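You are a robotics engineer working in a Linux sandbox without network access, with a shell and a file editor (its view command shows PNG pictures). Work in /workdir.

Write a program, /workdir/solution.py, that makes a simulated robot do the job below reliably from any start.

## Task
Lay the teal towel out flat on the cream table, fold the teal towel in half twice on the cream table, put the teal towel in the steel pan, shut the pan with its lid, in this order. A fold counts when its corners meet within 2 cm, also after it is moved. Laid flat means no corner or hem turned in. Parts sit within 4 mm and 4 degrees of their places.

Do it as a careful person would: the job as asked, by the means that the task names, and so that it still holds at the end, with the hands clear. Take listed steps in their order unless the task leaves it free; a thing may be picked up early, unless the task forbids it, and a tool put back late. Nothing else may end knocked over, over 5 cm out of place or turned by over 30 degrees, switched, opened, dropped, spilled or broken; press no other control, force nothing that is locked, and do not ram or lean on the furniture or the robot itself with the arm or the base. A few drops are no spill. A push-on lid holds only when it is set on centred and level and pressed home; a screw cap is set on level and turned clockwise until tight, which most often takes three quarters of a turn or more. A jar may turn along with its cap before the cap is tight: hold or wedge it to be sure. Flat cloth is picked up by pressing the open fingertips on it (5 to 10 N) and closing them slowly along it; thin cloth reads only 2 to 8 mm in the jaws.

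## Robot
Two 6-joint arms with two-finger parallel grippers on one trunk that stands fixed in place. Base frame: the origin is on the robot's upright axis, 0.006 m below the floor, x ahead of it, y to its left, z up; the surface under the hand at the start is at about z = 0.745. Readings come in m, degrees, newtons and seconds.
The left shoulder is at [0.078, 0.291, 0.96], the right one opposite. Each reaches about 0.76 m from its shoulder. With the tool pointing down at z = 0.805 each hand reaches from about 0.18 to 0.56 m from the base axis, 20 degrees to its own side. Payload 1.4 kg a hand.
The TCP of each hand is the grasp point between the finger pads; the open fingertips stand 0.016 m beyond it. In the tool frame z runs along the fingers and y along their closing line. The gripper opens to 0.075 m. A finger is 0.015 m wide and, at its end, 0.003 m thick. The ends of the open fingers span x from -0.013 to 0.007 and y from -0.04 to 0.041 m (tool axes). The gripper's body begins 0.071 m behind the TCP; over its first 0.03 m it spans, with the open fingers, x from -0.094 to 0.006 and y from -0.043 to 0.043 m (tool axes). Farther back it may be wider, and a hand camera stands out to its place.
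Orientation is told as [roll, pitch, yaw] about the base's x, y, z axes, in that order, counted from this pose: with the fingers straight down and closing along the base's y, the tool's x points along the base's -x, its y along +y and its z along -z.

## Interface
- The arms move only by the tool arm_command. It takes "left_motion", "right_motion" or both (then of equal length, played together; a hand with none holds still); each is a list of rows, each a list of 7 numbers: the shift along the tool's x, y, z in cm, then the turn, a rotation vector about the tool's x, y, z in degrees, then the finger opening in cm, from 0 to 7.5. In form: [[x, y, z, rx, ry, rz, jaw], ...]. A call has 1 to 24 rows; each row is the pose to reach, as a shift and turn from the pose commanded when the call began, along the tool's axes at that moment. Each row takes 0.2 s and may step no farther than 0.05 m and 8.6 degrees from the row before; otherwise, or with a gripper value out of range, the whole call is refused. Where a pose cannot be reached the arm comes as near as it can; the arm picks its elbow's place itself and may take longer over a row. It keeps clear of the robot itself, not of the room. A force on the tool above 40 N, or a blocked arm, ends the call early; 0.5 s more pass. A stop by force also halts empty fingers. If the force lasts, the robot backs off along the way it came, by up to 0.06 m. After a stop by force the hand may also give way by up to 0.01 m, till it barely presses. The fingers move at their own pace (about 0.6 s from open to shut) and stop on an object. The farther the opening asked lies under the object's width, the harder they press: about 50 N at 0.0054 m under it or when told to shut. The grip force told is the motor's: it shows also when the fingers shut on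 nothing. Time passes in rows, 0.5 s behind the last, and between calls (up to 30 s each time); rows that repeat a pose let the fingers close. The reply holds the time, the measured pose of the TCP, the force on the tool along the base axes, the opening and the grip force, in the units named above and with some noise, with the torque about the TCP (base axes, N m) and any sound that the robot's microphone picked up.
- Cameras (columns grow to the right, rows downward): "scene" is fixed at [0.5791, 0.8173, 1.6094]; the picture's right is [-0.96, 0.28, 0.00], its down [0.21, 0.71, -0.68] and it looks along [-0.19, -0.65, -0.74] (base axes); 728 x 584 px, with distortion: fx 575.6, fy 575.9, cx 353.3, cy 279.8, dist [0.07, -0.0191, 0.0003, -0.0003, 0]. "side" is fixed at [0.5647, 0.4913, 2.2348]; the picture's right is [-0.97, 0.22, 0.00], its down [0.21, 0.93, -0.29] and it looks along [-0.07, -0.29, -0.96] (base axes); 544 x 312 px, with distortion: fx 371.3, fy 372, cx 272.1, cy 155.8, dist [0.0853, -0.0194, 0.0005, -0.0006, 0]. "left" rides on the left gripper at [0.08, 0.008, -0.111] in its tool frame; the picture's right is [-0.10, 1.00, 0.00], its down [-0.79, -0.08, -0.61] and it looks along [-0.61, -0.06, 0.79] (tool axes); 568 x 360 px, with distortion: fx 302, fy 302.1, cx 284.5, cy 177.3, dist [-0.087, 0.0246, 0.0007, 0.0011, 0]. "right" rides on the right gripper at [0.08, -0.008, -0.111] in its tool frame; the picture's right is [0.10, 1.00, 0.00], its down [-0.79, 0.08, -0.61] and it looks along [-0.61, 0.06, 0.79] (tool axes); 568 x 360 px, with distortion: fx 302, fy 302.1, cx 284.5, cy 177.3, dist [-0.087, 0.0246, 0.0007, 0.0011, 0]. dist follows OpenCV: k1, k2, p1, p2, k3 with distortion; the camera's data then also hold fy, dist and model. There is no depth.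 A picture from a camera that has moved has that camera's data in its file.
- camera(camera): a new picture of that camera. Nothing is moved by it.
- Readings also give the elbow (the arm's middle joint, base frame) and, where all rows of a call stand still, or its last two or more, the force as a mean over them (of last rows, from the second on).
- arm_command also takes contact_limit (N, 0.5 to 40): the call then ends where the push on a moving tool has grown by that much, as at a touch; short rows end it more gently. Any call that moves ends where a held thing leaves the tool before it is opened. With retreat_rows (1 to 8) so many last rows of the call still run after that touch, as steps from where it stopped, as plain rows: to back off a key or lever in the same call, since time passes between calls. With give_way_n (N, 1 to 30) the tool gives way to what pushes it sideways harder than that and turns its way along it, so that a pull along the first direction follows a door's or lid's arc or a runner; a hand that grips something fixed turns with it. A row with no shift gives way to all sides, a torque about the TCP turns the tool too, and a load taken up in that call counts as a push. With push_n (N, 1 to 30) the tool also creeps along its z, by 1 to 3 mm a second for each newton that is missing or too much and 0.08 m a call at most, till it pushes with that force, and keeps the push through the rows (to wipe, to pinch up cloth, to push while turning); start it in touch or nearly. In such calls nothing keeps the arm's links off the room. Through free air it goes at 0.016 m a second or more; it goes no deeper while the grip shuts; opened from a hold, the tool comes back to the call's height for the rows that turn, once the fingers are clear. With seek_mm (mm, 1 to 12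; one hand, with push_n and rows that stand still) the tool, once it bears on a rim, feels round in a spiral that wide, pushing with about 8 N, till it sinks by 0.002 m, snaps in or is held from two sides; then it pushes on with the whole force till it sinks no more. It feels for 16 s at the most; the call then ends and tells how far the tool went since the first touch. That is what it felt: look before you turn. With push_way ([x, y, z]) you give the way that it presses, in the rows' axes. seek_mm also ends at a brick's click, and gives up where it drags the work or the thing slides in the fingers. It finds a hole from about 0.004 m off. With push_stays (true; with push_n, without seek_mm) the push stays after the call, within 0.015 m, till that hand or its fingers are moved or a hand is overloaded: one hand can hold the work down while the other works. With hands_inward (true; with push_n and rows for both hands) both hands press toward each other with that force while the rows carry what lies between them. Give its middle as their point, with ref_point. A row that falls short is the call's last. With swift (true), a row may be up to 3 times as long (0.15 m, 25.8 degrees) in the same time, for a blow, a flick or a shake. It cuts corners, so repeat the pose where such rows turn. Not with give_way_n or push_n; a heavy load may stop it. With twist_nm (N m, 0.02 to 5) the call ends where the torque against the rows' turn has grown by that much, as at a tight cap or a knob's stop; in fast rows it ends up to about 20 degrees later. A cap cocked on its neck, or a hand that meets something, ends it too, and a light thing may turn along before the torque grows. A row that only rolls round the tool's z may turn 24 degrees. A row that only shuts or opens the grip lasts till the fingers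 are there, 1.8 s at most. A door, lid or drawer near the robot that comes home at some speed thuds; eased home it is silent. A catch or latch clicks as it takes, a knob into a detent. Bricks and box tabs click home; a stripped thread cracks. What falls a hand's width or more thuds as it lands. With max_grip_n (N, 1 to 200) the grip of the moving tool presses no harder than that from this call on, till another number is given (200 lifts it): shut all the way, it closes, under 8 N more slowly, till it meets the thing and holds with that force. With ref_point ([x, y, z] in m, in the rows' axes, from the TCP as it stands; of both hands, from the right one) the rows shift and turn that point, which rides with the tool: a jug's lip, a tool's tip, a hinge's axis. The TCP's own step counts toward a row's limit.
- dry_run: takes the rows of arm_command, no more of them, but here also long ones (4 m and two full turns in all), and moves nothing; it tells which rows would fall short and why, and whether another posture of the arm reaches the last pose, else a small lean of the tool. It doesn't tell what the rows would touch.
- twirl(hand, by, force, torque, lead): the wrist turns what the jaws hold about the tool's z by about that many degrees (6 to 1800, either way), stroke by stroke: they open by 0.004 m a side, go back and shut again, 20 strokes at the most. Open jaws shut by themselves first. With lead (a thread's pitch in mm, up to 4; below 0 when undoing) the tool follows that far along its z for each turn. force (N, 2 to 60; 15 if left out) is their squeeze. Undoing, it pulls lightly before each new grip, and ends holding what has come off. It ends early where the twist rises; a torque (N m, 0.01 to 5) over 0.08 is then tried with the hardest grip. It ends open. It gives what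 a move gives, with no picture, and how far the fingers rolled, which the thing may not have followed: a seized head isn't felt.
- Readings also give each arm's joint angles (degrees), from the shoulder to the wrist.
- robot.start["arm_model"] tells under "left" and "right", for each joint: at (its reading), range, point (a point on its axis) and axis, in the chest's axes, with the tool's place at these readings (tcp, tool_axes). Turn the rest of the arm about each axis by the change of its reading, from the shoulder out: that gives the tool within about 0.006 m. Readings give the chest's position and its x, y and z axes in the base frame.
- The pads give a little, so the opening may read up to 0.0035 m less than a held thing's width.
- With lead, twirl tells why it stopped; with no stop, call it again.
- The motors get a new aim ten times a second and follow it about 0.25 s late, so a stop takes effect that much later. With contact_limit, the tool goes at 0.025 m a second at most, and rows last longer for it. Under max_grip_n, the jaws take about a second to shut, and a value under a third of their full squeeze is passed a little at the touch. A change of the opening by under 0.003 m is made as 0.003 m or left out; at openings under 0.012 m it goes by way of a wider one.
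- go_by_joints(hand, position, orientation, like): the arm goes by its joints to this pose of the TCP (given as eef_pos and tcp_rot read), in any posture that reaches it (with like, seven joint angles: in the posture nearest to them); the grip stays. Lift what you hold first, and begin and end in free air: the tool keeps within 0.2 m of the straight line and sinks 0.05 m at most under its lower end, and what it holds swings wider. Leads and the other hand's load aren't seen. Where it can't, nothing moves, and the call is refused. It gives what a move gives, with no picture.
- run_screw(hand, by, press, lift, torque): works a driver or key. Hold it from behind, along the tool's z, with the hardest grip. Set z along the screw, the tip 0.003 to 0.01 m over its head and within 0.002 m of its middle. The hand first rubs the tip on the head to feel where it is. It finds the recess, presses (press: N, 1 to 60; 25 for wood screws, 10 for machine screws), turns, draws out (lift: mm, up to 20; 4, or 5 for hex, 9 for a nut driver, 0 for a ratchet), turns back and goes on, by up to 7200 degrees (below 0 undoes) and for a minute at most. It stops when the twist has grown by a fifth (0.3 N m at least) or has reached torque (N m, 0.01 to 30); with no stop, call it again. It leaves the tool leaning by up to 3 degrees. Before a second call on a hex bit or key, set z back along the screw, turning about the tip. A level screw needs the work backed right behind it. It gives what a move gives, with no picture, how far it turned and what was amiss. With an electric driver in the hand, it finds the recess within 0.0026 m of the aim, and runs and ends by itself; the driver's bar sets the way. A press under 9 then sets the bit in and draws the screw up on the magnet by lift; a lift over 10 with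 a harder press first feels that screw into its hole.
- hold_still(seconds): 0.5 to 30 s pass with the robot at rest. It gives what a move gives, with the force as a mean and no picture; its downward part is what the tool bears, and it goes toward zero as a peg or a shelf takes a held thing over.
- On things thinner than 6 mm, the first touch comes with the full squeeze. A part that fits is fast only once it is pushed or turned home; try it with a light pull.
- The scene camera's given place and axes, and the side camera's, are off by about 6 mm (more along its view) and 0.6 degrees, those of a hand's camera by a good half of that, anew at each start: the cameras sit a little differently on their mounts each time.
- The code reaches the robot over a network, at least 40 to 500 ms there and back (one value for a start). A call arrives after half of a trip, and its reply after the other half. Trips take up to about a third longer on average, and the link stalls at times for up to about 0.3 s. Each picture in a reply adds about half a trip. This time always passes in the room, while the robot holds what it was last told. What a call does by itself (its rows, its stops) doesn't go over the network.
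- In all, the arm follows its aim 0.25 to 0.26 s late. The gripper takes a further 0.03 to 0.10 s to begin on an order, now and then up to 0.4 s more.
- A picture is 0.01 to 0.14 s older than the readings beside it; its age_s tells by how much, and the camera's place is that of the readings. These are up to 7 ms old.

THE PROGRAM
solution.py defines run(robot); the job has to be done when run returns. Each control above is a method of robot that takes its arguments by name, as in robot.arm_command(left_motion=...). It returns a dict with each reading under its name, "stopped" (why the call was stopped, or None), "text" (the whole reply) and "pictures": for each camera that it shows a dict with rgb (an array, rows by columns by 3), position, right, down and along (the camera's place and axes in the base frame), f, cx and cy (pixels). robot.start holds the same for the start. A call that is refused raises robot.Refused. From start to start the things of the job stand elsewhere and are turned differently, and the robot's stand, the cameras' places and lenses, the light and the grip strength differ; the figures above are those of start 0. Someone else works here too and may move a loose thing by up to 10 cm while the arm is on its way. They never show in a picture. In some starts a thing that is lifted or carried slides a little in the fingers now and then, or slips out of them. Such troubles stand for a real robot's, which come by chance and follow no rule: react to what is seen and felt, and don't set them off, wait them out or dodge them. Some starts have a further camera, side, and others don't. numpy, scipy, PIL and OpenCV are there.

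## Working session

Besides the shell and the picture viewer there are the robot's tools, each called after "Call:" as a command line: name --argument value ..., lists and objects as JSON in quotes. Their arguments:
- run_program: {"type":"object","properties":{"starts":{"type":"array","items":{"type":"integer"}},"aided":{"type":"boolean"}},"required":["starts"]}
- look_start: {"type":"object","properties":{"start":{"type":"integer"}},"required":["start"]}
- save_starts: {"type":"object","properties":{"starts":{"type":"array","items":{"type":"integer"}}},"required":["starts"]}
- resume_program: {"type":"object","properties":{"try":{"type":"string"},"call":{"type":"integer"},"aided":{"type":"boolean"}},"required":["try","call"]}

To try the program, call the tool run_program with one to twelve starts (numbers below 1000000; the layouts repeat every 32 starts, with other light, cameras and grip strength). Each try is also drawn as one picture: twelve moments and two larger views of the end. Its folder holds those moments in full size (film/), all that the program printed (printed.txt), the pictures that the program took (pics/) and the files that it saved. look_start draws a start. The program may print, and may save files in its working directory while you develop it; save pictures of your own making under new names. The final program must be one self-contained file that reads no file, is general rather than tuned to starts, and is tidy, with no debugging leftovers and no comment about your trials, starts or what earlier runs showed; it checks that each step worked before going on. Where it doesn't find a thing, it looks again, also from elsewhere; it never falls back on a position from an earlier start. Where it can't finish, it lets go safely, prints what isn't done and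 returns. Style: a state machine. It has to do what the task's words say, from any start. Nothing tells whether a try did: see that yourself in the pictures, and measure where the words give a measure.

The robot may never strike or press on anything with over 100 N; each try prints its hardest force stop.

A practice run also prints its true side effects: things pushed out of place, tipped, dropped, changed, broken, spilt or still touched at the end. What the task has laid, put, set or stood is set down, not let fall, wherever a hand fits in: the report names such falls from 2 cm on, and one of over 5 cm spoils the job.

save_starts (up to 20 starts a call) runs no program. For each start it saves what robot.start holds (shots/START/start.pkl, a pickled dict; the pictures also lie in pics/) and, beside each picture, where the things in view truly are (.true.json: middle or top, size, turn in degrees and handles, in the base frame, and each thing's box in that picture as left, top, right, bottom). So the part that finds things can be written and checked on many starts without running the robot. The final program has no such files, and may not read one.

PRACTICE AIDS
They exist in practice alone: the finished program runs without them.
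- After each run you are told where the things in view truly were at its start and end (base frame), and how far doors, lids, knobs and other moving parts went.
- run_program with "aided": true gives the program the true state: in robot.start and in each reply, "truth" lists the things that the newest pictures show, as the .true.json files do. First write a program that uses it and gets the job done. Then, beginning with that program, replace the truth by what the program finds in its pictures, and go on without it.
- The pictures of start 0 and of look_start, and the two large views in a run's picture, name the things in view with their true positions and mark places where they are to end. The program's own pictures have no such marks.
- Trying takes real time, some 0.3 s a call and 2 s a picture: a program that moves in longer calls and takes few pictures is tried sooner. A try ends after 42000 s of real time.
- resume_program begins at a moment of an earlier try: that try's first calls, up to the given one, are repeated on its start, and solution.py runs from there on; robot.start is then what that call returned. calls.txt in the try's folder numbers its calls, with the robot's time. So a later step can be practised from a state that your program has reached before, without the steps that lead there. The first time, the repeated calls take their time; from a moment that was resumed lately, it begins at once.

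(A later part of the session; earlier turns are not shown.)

```bash
cd /workdir; cat src/60_world.py src/37_stack.py
```

```text
# ---------------------------------------------------------------- what is known of the table

class Scene:
    """The table, the lid and the pan, and the looks that keep their places up to date."""

    SURE, LIKELY = 0.7, 0.5

    def __init__(self, body):
        self.body = body
        self.table_z = 0.74
        self.places = {}
        self.table = None

    def clear_view(self, points):
        """Draw the arms in so that the scene camera sees these points."""
        camera = self.body.lenses["scene"].told.p
        goals = {}
        for hand in HANDS:
            def cost(swing):
                balls = arm_balls(hand, rest_posture(hand, swing))
                gaps = segment_distance(balls[:, None, :3], points[None], camera) - balls[:, 3:]
                return np.mean(gaps.min(axis=0) < 0.02) + 0.03 * abs(swing - 15 * DEG)

            goals[hand] = rest_posture(hand, min(np.arange(-30, 121, 15) * DEG, key=cost))
        self.body.travel(goals, JAW_OPEN)

    def sighting(self, hand, target, axes, distance):
        """The pose from which the hand's camera has the target between the open fingertips."""
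        lens = self.body.calibration.mount(hand).p
        return Pose(target - axes @ (lens + distance * unit(np.array([0.008, 0, FINGERTIP]) - lens)), axes)

    def viewpoints(self, hand, target, distances):
        """Postures in free air from which a hand sees the target."""
        slants = np.array([-24, -12, 0, 12, 24]) * DEG
        poses = (self.sighting(hand, target, turn([aside, -ahead, 0]) @ tool_axes(yaw * DEG), distance)
                 for yaw, ahead, aside, distance in itertools.product(range(-140, 141, 20), slants, slants, distances))
        return [posture_for(hand, pose) for pose in poses
                if pose.p[2] > self.table_z + 0.13 and pose.p[0] < 0.62 and self.body.reaches(hand, pose, 7 * DEG)]

    def view(self, hand, target, distance):
        """A picture of a place on the table, from as steeply above it as the hand gets."""
        body, target = self.body, at_height(target, self.table_z)
        options = [q for q in self.viewpoints(hand, target, (distance, 1.25 * distance))
                   if arms_gap({hand: q, OTHER[hand]: body.posture(OTHER[hand])}) > 0.05]

        def cost(posture):
            sight = (forward(hand, posture)[0] @ body.calibration.mount(hand)).p - target
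            return length(unit(sight)[:2]) + length(sight) + 0.12 * length(posture - body.posture(hand))

        if options:
            body.travel({hand: min(options, key=cost)}, JAW_OPEN)
        return body.look(hand)

    def low_view(self, hand, target, out):
        """A picture of an edge of the towel from the side out, as flat as there is room for; None if there is none."""
        body, target = self.body, at_height(target, self.table_z)
        for lean, distance in itertools.product((28, 22, 16, 10), (0.225, 0.26)):
            pose = self.sighting(hand, target, tool_axes(bearing(-out), lean * DEG), distance)
            way = [pose.shifted(UP * 0.08), pose]
            if self.gap_to_things(pose, JAW_OPEN) > 0.015 and all(body.reaches(hand, p) and body.has_room(hand, p) for p in way):
                for step in way:
                    body.go_to(hand, step, JAW_OPEN)
                picture = body.look(hand)
                body.go_to(hand, way[0])
                return self.without_walls(picture)
        return None

    def close_view(self, hand, target):
        return self.without_walls(self.view(hand, target, 0.29))

    def without_walls(self, picture):
        """Mask the walls of the pan, which mirror the towel."""
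        before = picture.hidden.copy()
        for wall in SOLIDS["pan"]:
            picture.hide_hull(self.places["pan"].to_base(box_corners(wall + [[-0.003], [0.003]])))
        picture.towel[picture.hidden > before] = 0
        return picture

    def gap_to_things(self, pose, jaw, names=("lid", "pan")):
        """How far a hand at this pose is from the lid and from the pan."""
        balls = np.vstack([HAND_BALLS[:2] + [0, side * jaw / 2, 0, -0.004] for side in (1, -1)] + [HAND_BALLS[2:]])
        return min(box_gap(self.places[name].from_base(pose.to_base(balls[:, :3])), balls[:, 3], box)
                   for name in names for box in SOLIDS[name])

    def floor(self, spot):
        """The height of what a towel lies on there."""
        return self.table_z + SOLIDS["lid"][0, 1, 2] * (outside(self.places["lid"], OUTER_HALF, spot) < 0)

    def tour(self, hand, targets):
        """Pictures of each target from postures as unlike as can be."""
        chosen = []
        away = rest_posture(OTHER[hand], 70 * DEG)
        for target, count in targets:
            options = [q for q in self.viewpoints(hand, target, (0.36, 0.46, 0.6))
                       if arms_gap({hand: q, OTHER[hand]: away}) > 0.04]
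            for _ in range(count if options else 0):
                chosen.append(max(options, key=lambda q: min([length((q - c) * [1, 1, 1, 1, 1.5, 1]) for c in chosen] + [2])
                                  - 3 * length(forward(hand, q)[0].p - target)))
        pictures = []
        while chosen:
            chosen.sort(key=lambda q: -np.abs(q - self.body.posture(hand)).max())
            self.body.travel({hand: chosen.pop(), OTHER[hand]: away}, JAW_OPEN)
            pictures.append(self.body.look(hand))
        return pictures

    def search(self):
        """Find the lid and the pan roughly, anywhere on the table."""
        area = at_height(plan_grid((0.42, 0), 0, 0.6, 0.1)[:, 3:10].reshape(-1, 2), self.table_z)
        self.clear_view(area)
        found = {}
        pictures = [self.body.look("scene")]
        for swing in (-35, 0, 35, 70, None):
            for picture, name in itertools.product(pictures, FRAMES):
                score, place = search_frame(picture, name, self.table_z,
                                            avoid=found["lid"][1] if name == "pan" and "lid" in found else None)
                if score > found.get(name, (0.45,))[0]:
                    found[name] = (score, place)
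            if swing is None or len(found) == 2 and min(score for score, _ in found.values()) > 0.55:
                break
            self.body.travel({hand: rest_posture(hand, swing * DEG) for hand in HANDS})
            pictures = [self.body.look(hand) for hand in HANDS]
        if len(found) < 2:
            raise StepFailed("the lid or the pan wasn't found")
        self.places = {name: place for name, (_, place) in found.items()}

    def calibrate(self):
        """Look at the lid and the pan with every camera, and fit one true frame to it all."""
        self.search()
        pictures = [self.body.look("scene")]
        for hand in HANDS:
            near, far = sorted((place.p for place in self.places.values()), key=lambda p: length(p - SHOULDER[hand]))
            pictures += self.tour(hand, [(far, 3), (near, 4)])
        self.fit_to(pictures)
        self.table = find_table(pictures, self.places)

    def fit_to(self, pictures):
        """First by the lid, which is hard to mistake, then by both things."""
        fixes, misfits = [], []
        for names, doubt in ((["lid"], 8), (FRAMES, 4), (FRAMES, 1.5)):
            known = {fix.picture.name for fix in fixes} | {"scene"}
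            for name in FRAMES:
                self.places[name], _ = refine_place(pictures[:1], name, self.places[name])
            fixes = [fix_camera(picture, name, self.places[name], doubt if picture.name in known else 8)
                     for picture in pictures for name in names
                     if picture.name == "scene" or length(picture.project(self.places[name].p) - picture.middle) < 150]
            fixes = [fix for fix in fixes if fix]
            if fixes:
                self.places, misfits = self.body.calibration.fit(fixes, self.places, pictures)
        self.table_z = self.places["lid"].p[2]
        agreeing = Counter(fix.picture.name for fix, misfit in zip(fixes, misfits) if misfit < 5)
        if min(agreeing[hand] for hand in HANDS) < 2:
            raise StepFailed("the cameras don't agree")

    def nearer_hand(self, point):
        return min(HANDS, key=lambda hand: length((point[:2] - SHOULDER[hand][:2])))

    def locate(self, name, pictures):
        """Bring a thing's place up to date; False if the pictures don't show it near its last place."""
        known = self.places[name]
        place, share = refine_place(pictures, name, known)
        if share < self.SURE or length(place.p - known.p) > 0.01:
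            other = next(self.places[key] for key in FRAMES if key != name)
            for picture in pictures:
                _, rough = search_frame(picture, name, self.table_z, known.p, 0.36, avoid=other)
                if rough is not None:
                    anew, agreeing = refine_place(pictures, name, rough, (9, 5, 3))
                    if agreeing > share + 0.1:
                        place, share = anew, agreeing
        if share > self.LIKELY:
            self.places[name] = place
        return share > self.LIKELY

    def has_moved(self, name):
        """Whether the scene camera shows a thing at another place than its last."""
        known = self.places[name]
        self.locate(name, [self.body.look("scene")])
        if length(self.places[name].p - known.p) < 0.015 and abs(wrap(self.places[name].yaw - known.yaw, np.pi)) < 4 * DEG:
            self.places[name] = known
        return self.places[name] is not known

    def find(self, name):
        """Look at a thing from close by and, if it isn't there, search for it."""
        for distance in (0.4, 0.55, 0.45):
            centre = self.places[name].p
            if self.locate(name, [self.view(self.nearer_hand(centre), centre, distance)]):
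                return self.places[name]
            if distance > 0.5:
                self.search()
        raise StepFailed(f"the {name} wasn't found")

    def survey(self, pictures, height, centre, beside):
        """The towel's outline, with further looks at the parts that these pictures don't show."""
        for _ in range(4):
            outline = Outline(pictures, self.table_z + height, centre, 0.65, True, beside)
            if len(outline.cut_off) < 12:
                break
            spot = outline.cut_off[length(outline.cut_off - outline.cells.mean(axis=0)).argmax()]
            pictures = pictures + [self.view(self.nearer_hand(spot), spot, 0.38)]
        return outline

    def overview(self, centre):
        """A picture of the table with the arms out of the way; things that were moved are found anew."""
        around = plan_grid(centre, 0, 0.28, 0.07).reshape(-1, 2)
        rims = [border(place.p, place.yaw, OUTER_HALF)[::5] for place in self.places.values()]
        self.clear_view(at_height(np.vstack([around] + rims), self.table_z))
        picture = self.body.look("scene")
        for name in FRAMES:
            if not self.locate(name, [picture]):
                centre = self.places[name].p
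                self.locate(name, [self.view(self.nearer_hand(centre), centre, 0.45)])
        for wall in SOLIDS["pan"]:
            picture.hide_hull(self.places["pan"].to_base(box_corners(wall)))
        return picture


# ---------------------------------------------------------------- measuring a fold

def spread(points):
    """The largest distance between any two points."""
    return length(points[:, None] - points).max()


class Stack:
    """Layers that end in a corner, which points between the ways out and side, as one picture shows them."""

    CELL, CLEAR_STEP = 0.001, 0.06

    def __init__(self, picture, z, near, out, side, radius=0.05):
        inward = np.arange(-0.025, 0.075, self.CELL)
        self.out, self.side = out, side
        self.corner = Outline([picture], z, near, radius + 0.07).corner(out + side, near, radius)
        self.grid = self.corner - inward[:, None, None] * side - inward[None, :, None] * out
        pixels = picture.project(at_height(self.grid, z))
        self.cloth, self.grey = sample(picture.towel, pixels) > 0.5, sample(picture.grey, pixels)
        self.cells = self.grid[ndimage.binary_erosion(self.cloth)]
        if len(self.cells) < 1000:
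            raise StepFailed("the towel isn't where it was expected")

    def sticking_out(self, *shares):
        """The outermost corners, seen along ways between side (share 0) and out (share 1)."""
        return self.cells[[np.argmax(self.cells @ (share * self.out + (1 - share) * self.side)) for share in shares]]

    def top_corner(self):
        """Where the top layer's two edges meet; each shows as a step up from its own shadow."""
        score = (self.last_edges(self.cloth, self.grey) + 0.02) * (self.last_edges(self.cloth.T, self.grey.T).T + 0.02)
        return self.grid[np.unravel_index(score[:70, :70].argmax(), (70, 70))]

    def corners(self):
        return np.vstack([self.top_corner(), self.sticking_out(0.25, 0.5, 0.75)])

    def last_edges(self, cloth, grey):
        """For each cell, how clearly an edge runs down its column from there, with no other edge farther in."""
        step = np.roll(grey, -2, axis=1) - np.roll(grey, 1, axis=1)
        step -= np.maximum(ndimage.median_filter(step, (3, 13)), 0)
        step = np.where(np.roll(cloth, 3, axis=1), step / self.CLEAR_STEP, 1.0)
        step = np.clip(np.where(cloth, step, 0), -1.5, 1.5)
        lines = np.max([np.mean([np.roll(step, (-down, -round(slant * down)), axis=(0, 1)) for down in range(2, 24)], axis=0)
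                        for slant in np.arange(-0.3, 0.31, 0.075)], axis=0)
        lines = np.interp(lines, (0.2, 0.7, 1.5), (0, 0.8, 1))
        lines[:, 72:] = 0
        return lines * (1 - np.max([np.roll(lines, -shift, axis=1) for shift in range(7, 28)], axis=0))
```

```bash
cd /workdir; cat src/50_body.py src/35_outline.py
```

```text
# ---------------------------------------------------------------- moving the arms

class StepFailed(Exception):
    """A step didn't work; the state machine looks again and retries."""


# The joints after the swing, for an arm that is drawn in and looks ahead.
WATCHING = np.array([-35, 115, 62, 0, 0]) * DEG


def tool_axes(yaw, lean=0.0, tilt=0.0):
    """Fingers down and closing across the heading yaw; lean points them ahead, tilt to the left."""
    return turn(UP * yaw) @ turn([tilt, 0.0, 0.0]) @ turn([0.0, -lean, 0.0]) @ TOOL_DOWN


def rest_posture(hand, swing):
    """The arm drawn in, its hand high, swung outward by that angle."""
    return np.array([SIDE[hand] * swing, -8 * DEG, 102 * DEG, 80 * DEG, 0.0, 0.0])


def tip_pose(point, axes):
    """The pose that has the middle of the fingertips at the point."""
    return Pose(np.asarray(point, float) - axes @ TIP, axes)


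def arms_gap(postures):
    return ball_gap(*(arm_balls(hand, postures[hand]) for hand in HANDS))


class Body:
    """The robot's controls, in true poses: the calibration is applied both ways."""

    ROW_SHIFT, ROW_TURN, ROWS_A_CALL = 0.047, 8.2 * DEG, 24
    LAG_SHIFT, LAG_TURN = 0.004, 0.6 * DEG
    EMPTY = 0.0012

    def __init__(self, robot):
        self.robot = robot
        self.readings = robot.start
        self.aim = {hand: self.read_pose(hand) for hand in HANDS}
        self.jaw = {hand: min(self.opening(hand), JAW_OPEN) for hand in HANDS}
        self.rest_joints = {hand: list(robot.start[hand + "_joint angles"]) for hand in HANDS}
        self.lenses = {name: Picture(name, robot.start["pictures"][name]) for name in HANDS + ("scene",)}
        self.calibration = Calibration({hand: self.aim[hand].inverse() @ self.lenses[hand].told for hand in HANDS})

    def read_pose(self, hand):
        spin = Rotation.from_euler("xyz", self.readings[hand + "_tcp_rot"], degrees=True).as_matrix()
        return Pose(np.array(self.readings[hand + "_eef_pos"], float), spin @ TOOL_DOWN)

    def opening(self, hand):
        return float(self.readings[hand + "_opening"])

    def holds(self, hand):
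        return self.jaw[hand] < self.EMPTY < self.opening(hand)

    def pose(self, hand):
        return self.calibration.true_pose(hand, posture_for(hand, self.read_pose(hand)))

    def tip(self, hand):
        return self.pose(hand).to_base(TIP)

    def yaw(self, hand):
        """The yaw that the hand would have if it were stood upright."""
        axes = self.aimed_pose(hand).axes
        lean = np.cross(axes[:, 2], -UP)
        return bearing(-turn(unit(lean) * np.arccos(np.clip(-axes[2, 2], -1, 1))) @ axes[:, 0])

    def posture(self, hand):
        return posture_for(hand, self.pose(hand))

    def aimed_pose(self, hand):
        return self.calibration.true_pose(hand, posture_for(hand, self.aim[hand]))

    def aimed_posture(self, hand):
        return posture_for(hand, self.aimed_pose(hand))

    def reaches(self, hand, pose, margin=3 * DEG):
        """Within the joints' ranges and clear of the robot's trunk and of the arm's own links."""
        posture = self.calibration.read_posture(hand, pose)
        if slack(posture) < margin:
            return False
        balls = arm_balls(hand, posture + self.calibration.joint_errors[hand])
        own, upper = balls[:len(HAND_BALLS)], balls[len(HAND_BALLS):len(HAND_BALLS) + 6]
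        return min(box_gap(own[:, :3], own[:, 3], DECK), box_gap(balls[:, :3], balls[:, 3], MAST),
                   ball_gap(own, upper)) > 0.012

    def has_room(self, hand, pose):
        """Clear of the other arm, unless that one is free to make way."""
        other = OTHER[hand]
        return not self.holds(other) or arms_gap({hand: posture_for(hand, pose), other: self.aimed_posture(other)}) > 0.02

    def reaching_pose(self, hand, point, axes):
        """The fingertips at the point, the hand tipped away from its shoulder no more than it needs to get there."""
        hinge = unit(np.cross(point - SHOULDER[hand], UP))
        for angle in sorted(np.arange(-39, 106, 3) * DEG, key=abs):
            pose = tip_pose(point, turn(angle * hinge) @ axes)
            if self.reaches(hand, pose):
                return pose
        raise StepFailed("a place is out of reach")

    def as_read(self, hand, pose):
        """What to ask of the robot for a true pose."""
        posture = self.calibration.read_posture(hand, pose)
        if slack(np.r_[posture[:5], 0.0]) < 0:
            with suppress(StepFailed):
                posture = self.calibration.read_posture(hand, self.reaching_pose(hand, pose.to_base(TIP), pose.axes))
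        return forward(hand, np.clip(posture, POSTURE_LOW, POSTURE_HIGH))[0]

    def look(self, name):
        picture = Picture(name, self.robot.camera(camera=name)["pictures"][name])
        if name in HANDS:
            picture.posture = posture_for(name, picture.told @ self.calibration.mounts[name].inverse())
        picture.camera = self.calibration.camera(picture)
        for hand in HANDS:
            if hand != name:
                picture.hide_balls(arm_balls(hand, self.posture(hand)))
            picture.hide_fingers(self.pose(hand), self.opening(hand))
        for box in (DECK, MAST):
            picture.hide_hull(box_corners(box, 12))
        return picture

    def move(self, paths, speed=1.0, **options):
        """As play, for paths that end in free air, where the readings show what the aim truly is."""
        done = self.play(paths, speed, **options)
        for hand in paths:
            read, aim = self.read_pose(hand), self.aim[hand]
            shift, twist = aim.p - read.p, turn_vector(read.axes.T @ aim.axes)
            self.aim[hand] = Pose(read.p + unit(shift) * min(length(shift), self.LAG_SHIFT),
                                  read.axes @ turn(unit(twist) * min(length(twist), self.LAG_TURN)))
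        return done

    def play(self, paths, speed=1.0, **options):
        """Go through lists of (pose, jaw) for each hand; None keeps either. False if stopped on the way."""
        rows = {hand: [(self.aim[hand], self.jaw[hand])] for hand in paths}
        for leg in zip(*paths.values()):
            ends, count = {}, 1
            for hand, (pose, jaw) in zip(paths, leg):
                start, start_jaw = rows[hand][-1]
                end = start if pose is None else self.as_read(hand, pose)
                ends[hand] = (start, end, start_jaw, start_jaw if jaw is None else jaw)
                count = max(count, int(np.ceil(length(end.p - start.p) / (self.ROW_SHIFT * speed))),
                            int(np.ceil(length(turn_vector(start.axes.T @ end.axes)) / (self.ROW_TURN * speed ** 0.5))))
            for hand, (start, end, start_jaw, end_jaw) in ends.items():
                rows[hand] += [(start.towards(end, share), start_jaw + share * (end_jaw - start_jaw))
                               for share in np.arange(1, count + 1) / count]
        total = len(next(iter(rows.values())))
        return all(self.send({hand: rows[hand][first:first + self.ROWS_A_CALL] for hand in rows}, options)
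                   for first in range(1, total, self.ROWS_A_CALL))

    def send(self, rows, options):
        motions = {}
        for hand in rows:
            back = self.aim[hand].inverse()
            motions[hand + "_motion"] = [
                np.r_[100 * (back @ pose).p, turn_vector((back @ pose).axes) / DEG, np.clip(100 * jaw, 0, 7.5)].tolist()
                for pose, jaw in rows[hand]]
        try:
            self.readings = self.robot.arm_command(**motions, **options)
        except self.robot.Refused as refusal:
            raise StepFailed(f"a move was refused: {refusal}") from refusal
        stopped = self.readings["stopped"] or "out of reach" in self.readings["text"]
        for hand in rows:
            if stopped:
                self.take_up_aim(hand, [(self.aim[hand], self.jaw[hand])] + rows[hand])
            else:
                self.aim[hand], self.jaw[hand] = rows[hand][-1]
        return not stopped

    def take_up_aim(self, hand, rows):
        """After a stop the aim lies on the rows' line, as far along as the tool got."""
        read = self.read_pose(hand)
        passed = [(a.towards(b, share), jaw) for (a, _), (b, jaw) in zip(rows, rows[1:]) for share in np.linspace(0, 1, 21)]
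        pose, self.jaw[hand] = min(
            passed, key=lambda row: length(row[0].p - read.p) + 0.05 * np.linalg.norm(row[0].axes - read.axes))
        self.aim[hand] = read if "measured" in self.readings["text"] or length(pose.p - read.p) > 0.008 else pose

    def sink(self, hand, pose, jaw, heights=(0.03, 0.018, 0.008, 0.0), **options):
        """Come down to a pose step by step, each step making up for what the last one missed sideways."""
        offset = np.zeros(3)
        for index, height in enumerate(heights):
            if not self.play({hand: [(pose.shifted(offset + UP * height), jaw)]}, 0.25 if index else 0.7, **options):
                raise StepFailed("a hand was held up on its way down")
            offset = np.clip(offset + 0.8 * at_height(pose.p - self.pose(hand).p, 0.0), -0.012, 0.012)

    def wait(self, seconds):
        self.readings = self.robot.hold_still(seconds=seconds)

    def route(self, goals):
        """Postures on the way to these, joint by joint; None if the robot would be in its own way."""
        now = {hand: self.aimed_posture(hand) for hand in HANDS}
        count = max(1, int(np.ceil(max(np.abs(goals[hand] - now[hand]).max() for hand in goals) / (14 * DEG))))
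        steps = [{hand: now[hand] + share * (goals[hand] - now[hand]) for hand in goals}
                 for share in np.arange(1, count + 1) / count]
        return steps if all(arms_gap({**now, **step}) > min(0.01, arms_gap(now) - 0.002) for step in steps) else None

    def travel(self, goals, jaw=None, speed=1.0):
        """Go through free air to a posture for each hand, and make sure of getting there."""
        steps = self.route(goals)
        if steps is None:
            for hand in itertools.filterfalse(self.holds, HANDS):
                self.follow(self.route({hand: rest_posture(hand, 10 * DEG)}) or [], None, speed)
            steps = self.route(goals)
        if steps is None or not self.follow(steps, jaw, speed):
            raise StepFailed("an arm was held up on its way")
        for _ in range(3):
            astray = [hand for hand in goals if length(self.pose(hand).p - forward(hand, goals[hand])[0].p) > 0.012]
            if not astray:
                return
            self.follow([{hand: goals[hand] for hand in astray}], jaw, speed)
        raise StepFailed("a hand didn't reach its place")

    def go_to(self, hand, pose, jaw=None):
        self.travel({hand: posture_for(hand, self.reaching_pose(hand, pose.to_base(TIP), pose.axes))}, jaw)

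    def draw_in(self, hand):
        """Bring an empty hand to rest, if need be by the robot's own way."""
        posture = rest_posture(hand, 15 * DEG)
        try:
            self.travel({hand: posture}, JAW_OPEN)
        except StepFailed:
            pose = forward(hand, posture)[0]
            with suppress(self.robot.Refused):
                self.readings = self.robot.go_by_joints(
                    hand=hand, position=pose.p.tolist(), like=self.rest_joints[hand],
                    orientation=Rotation.from_matrix(pose.axes @ TOOL_DOWN).as_euler("xyz", degrees=True).tolist())
                self.aim[hand] = self.read_pose(hand)

    def follow(self, steps, jaw, speed):
        paths = {}
        for hand in steps[0] if steps else ():
            floor = min(self.aimed_pose(hand).p[2], forward(hand, steps[-1][hand])[0].p[2])
            poses = [forward(hand, step[hand])[0] for step in steps]
            paths[hand] = [(pose.shifted(UP * max(0.0, floor - pose.p[2])), jaw) for pose in poses]
        return not paths or self.move(paths, speed)


# ---------------------------------------------------------------- finding the towel

CLOTH = 0.005


class Outline:
    """Where the towel covers a level plane, as some pictures show it."""

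    CELL = 0.002

    def __init__(self, pictures, z, centre, reach, whole=False, beside=None):
        """With whole, only the largest patch counts. With beside, the pan's place, what its walls mirror is left out."""
        self.grid = plan_grid(centre, 0, reach, self.CELL)
        teal = np.zeros(self.grid.shape[:2], bool)
        bare = surely_bare = teal if beside is None else outside(beside, OUTER_HALF, self.grid) < 0
        for picture in pictures:
            pixels = picture.project(at_height(self.grid, z))
            covered = sample(picture.towel, pixels) > 0.5
            free = ~covered & (sample(cv2.dilate(picture.hidden, disc(4)), pixels, 1.0) == 0)
            teal, bare = teal | covered, bare | free
            surely_bare = surely_bare | free & (sample(picture.tealness, pixels) < 0.2)
        teal &= ~surely_bare
        bare &= ~teal
        labels, _ = ndimage.label(cv2.dilate(teal.astype(np.uint8), disc(3)))
        sizes = np.bincount(labels[teal], minlength=labels.max() + 1)
        self.mask = teal & (sizes[labels] >= max(60, sizes.max() * whole))
        self.cells = self.grid[self.mask]
        self.rim = self.grid[self.mask & ndimage.binary_dilation(bare & ~ndimage.binary_fill_holes(self.mask))]
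        self.cut_off = self.grid[self.mask & ndimage.binary_dilation(~teal & ~bare, iterations=2)]
        self.area = len(self.cells) * self.CELL ** 2
        if len(self.rim) < 10:
            raise StepFailed("the towel wasn't seen")

    def around(self, point, radius):
        return self.cells[length(self.cells - point[:2]) < radius]

    def corner(self, out, near=None, radius=0.06):
        """The point that sticks out farthest that way."""
        cells = self.cells if near is None else self.around(near, radius)
        if len(cells) < 40:
            raise StepFailed("the towel isn't where it was expected")
        reach = cells @ unit(out)
        return cells[reach > reach.max() - 0.003].mean(axis=0) + 0.002 * unit(out)

    def tip(self, out, near=None, radius=0.07):
        """A corner, and the way in which it points."""
        for _ in range(2):
            near, radius = self.corner(out, near, radius), 0.045
            out = unit(near - self.around(near, radius).mean(axis=0))
        return near, out

    def angle_at(self, corner, radius=0.04):
        return 2 * len(self.around(corner, radius)) * (self.CELL / radius) ** 2

    def edge(self, out, near):
        """Where the towel ends, going that way through a point."""
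        aside, ahead = ((self.cells - near) @ np.column_stack([leftward(out), out])).T
        ahead = ahead[(np.abs(aside) < 0.01) & (np.abs(ahead) < 0.06)]
        if len(ahead) < 20:
            raise StepFailed("the towel isn't where it was expected")
        return near + out * np.sort(ahead)[-5]


class Shape:
    """An outline taken as a rectangle. Its corners go by (1 far or -1 near, 1 left or -1 right)."""

    def __init__(self, outline, yaw):
        self.outline = outline
        centre, size, angle = cv2.minAreaRect((1000 * outline.cells).astype(np.float32))
        self.centre, self.size = np.array(centre) / 1000, np.sort(size) / 1000
        self.yaw = yaw + wrap((angle + 90 * (size[0] > size[1])) * DEG - yaw, np.pi)
        self.across, self.along = heading(self.yaw), leftward(heading(self.yaw))
        self.corners = {(i, j): outline.corner(i * self.across + j * self.along)
                        for i, j in ((1, 1), (-1, 1), (-1, -1), (1, -1))}
        self.angles = {key: outline.angle_at(corner) for key, corner in self.corners.items()}
        ring = np.array(list(self.corners.values()))
        following = np.roll(ring, -1, axis=0)
        self.widths, self.lengths = length(following - ring).reshape(2, 2).T
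        self.raggedness = np.percentile(segment_distance(outline.rim[:, None], ring, following).min(axis=1), 99)

    def is_neat(self, folds):
        """Whether this is the towel lying flat, after so many folds. Only the far corners are then its own."""
        widths, lengths, area, bluntness, raggedness = (
            ((0.278, 0.32), (0.425, 0.475), 0.124, 122 * DEG, 0.018),
            ((0.115, 0.175), (0.42, 0.475), 0.06, 132 * DEG, 0.025),
            ((0.115, 0.18), (0.19, 0.25), 0.028, 145 * DEG, 0.025))[folds]
        own = [angle for (side, _), angle in self.angles.items() if side == 1 or not folds]
        return (widths[0] < min(self.widths) and self.size[0] < widths[1] and self.outline.area > area
                and lengths[0] < min(self.lengths) and self.size[1] < lengths[1]
                and max(own) < bluntness and self.raggedness < raggedness)

    def open_hem(self, tried):
        """The long side (1 far, -1 near) that lies best spread out, with both its corners free; None if neither.

        A side counts as worse for each time that it has been tried.
        """
        blunt = (58 if self.outline.area > 0.12 else 36) * DEG

        def flaw(side):
            span = length(self.corners[side, 1] - self.corners[side, -1])
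            return max(abs(span - 0.44) / 0.05, *(abs(self.angles[side, j] - 92 * DEG) / blunt for j in (1, -1)))

        sides = [side for side in (-1, 1) if flaw(side) < 1 and tried.count(side) < 2 and self.outline.area > 0.085]
        return min(sides, key=lambda side: flaw(side) + 0.6 * tried.count(side), default=None)


def hem_contrast(picture, z, start, end):
    """How clearly a hem that lies on other cloth shows, roughly along this line."""
    cloth = np.where(cv2.erode(picture.towel, disc(2)) > 0, picture.grey, np.float32(np.nan))
    share, across = np.linspace(0, 1, 50)[:, None, None], leftward(unit(end - start))
    best = 0.0
    for slant in np.arange(-0.03, 0.031, 0.002):
        aside = np.arange(-0.04, 0.04, 0.001)[:, None] + slant * (share - 0.5)
        strip = sample(cloth, picture.project(at_height(start + share * (end - start) + aside * across, z)), np.nan)
        dips = np.nan_to_num(np.clip(strip[:, :-6] + strip[:, 6:] - 2 * strip[:, 3:-3], -0.25, 0.25))
        best = max(best, dips.mean(axis=0).max())
    return best
```

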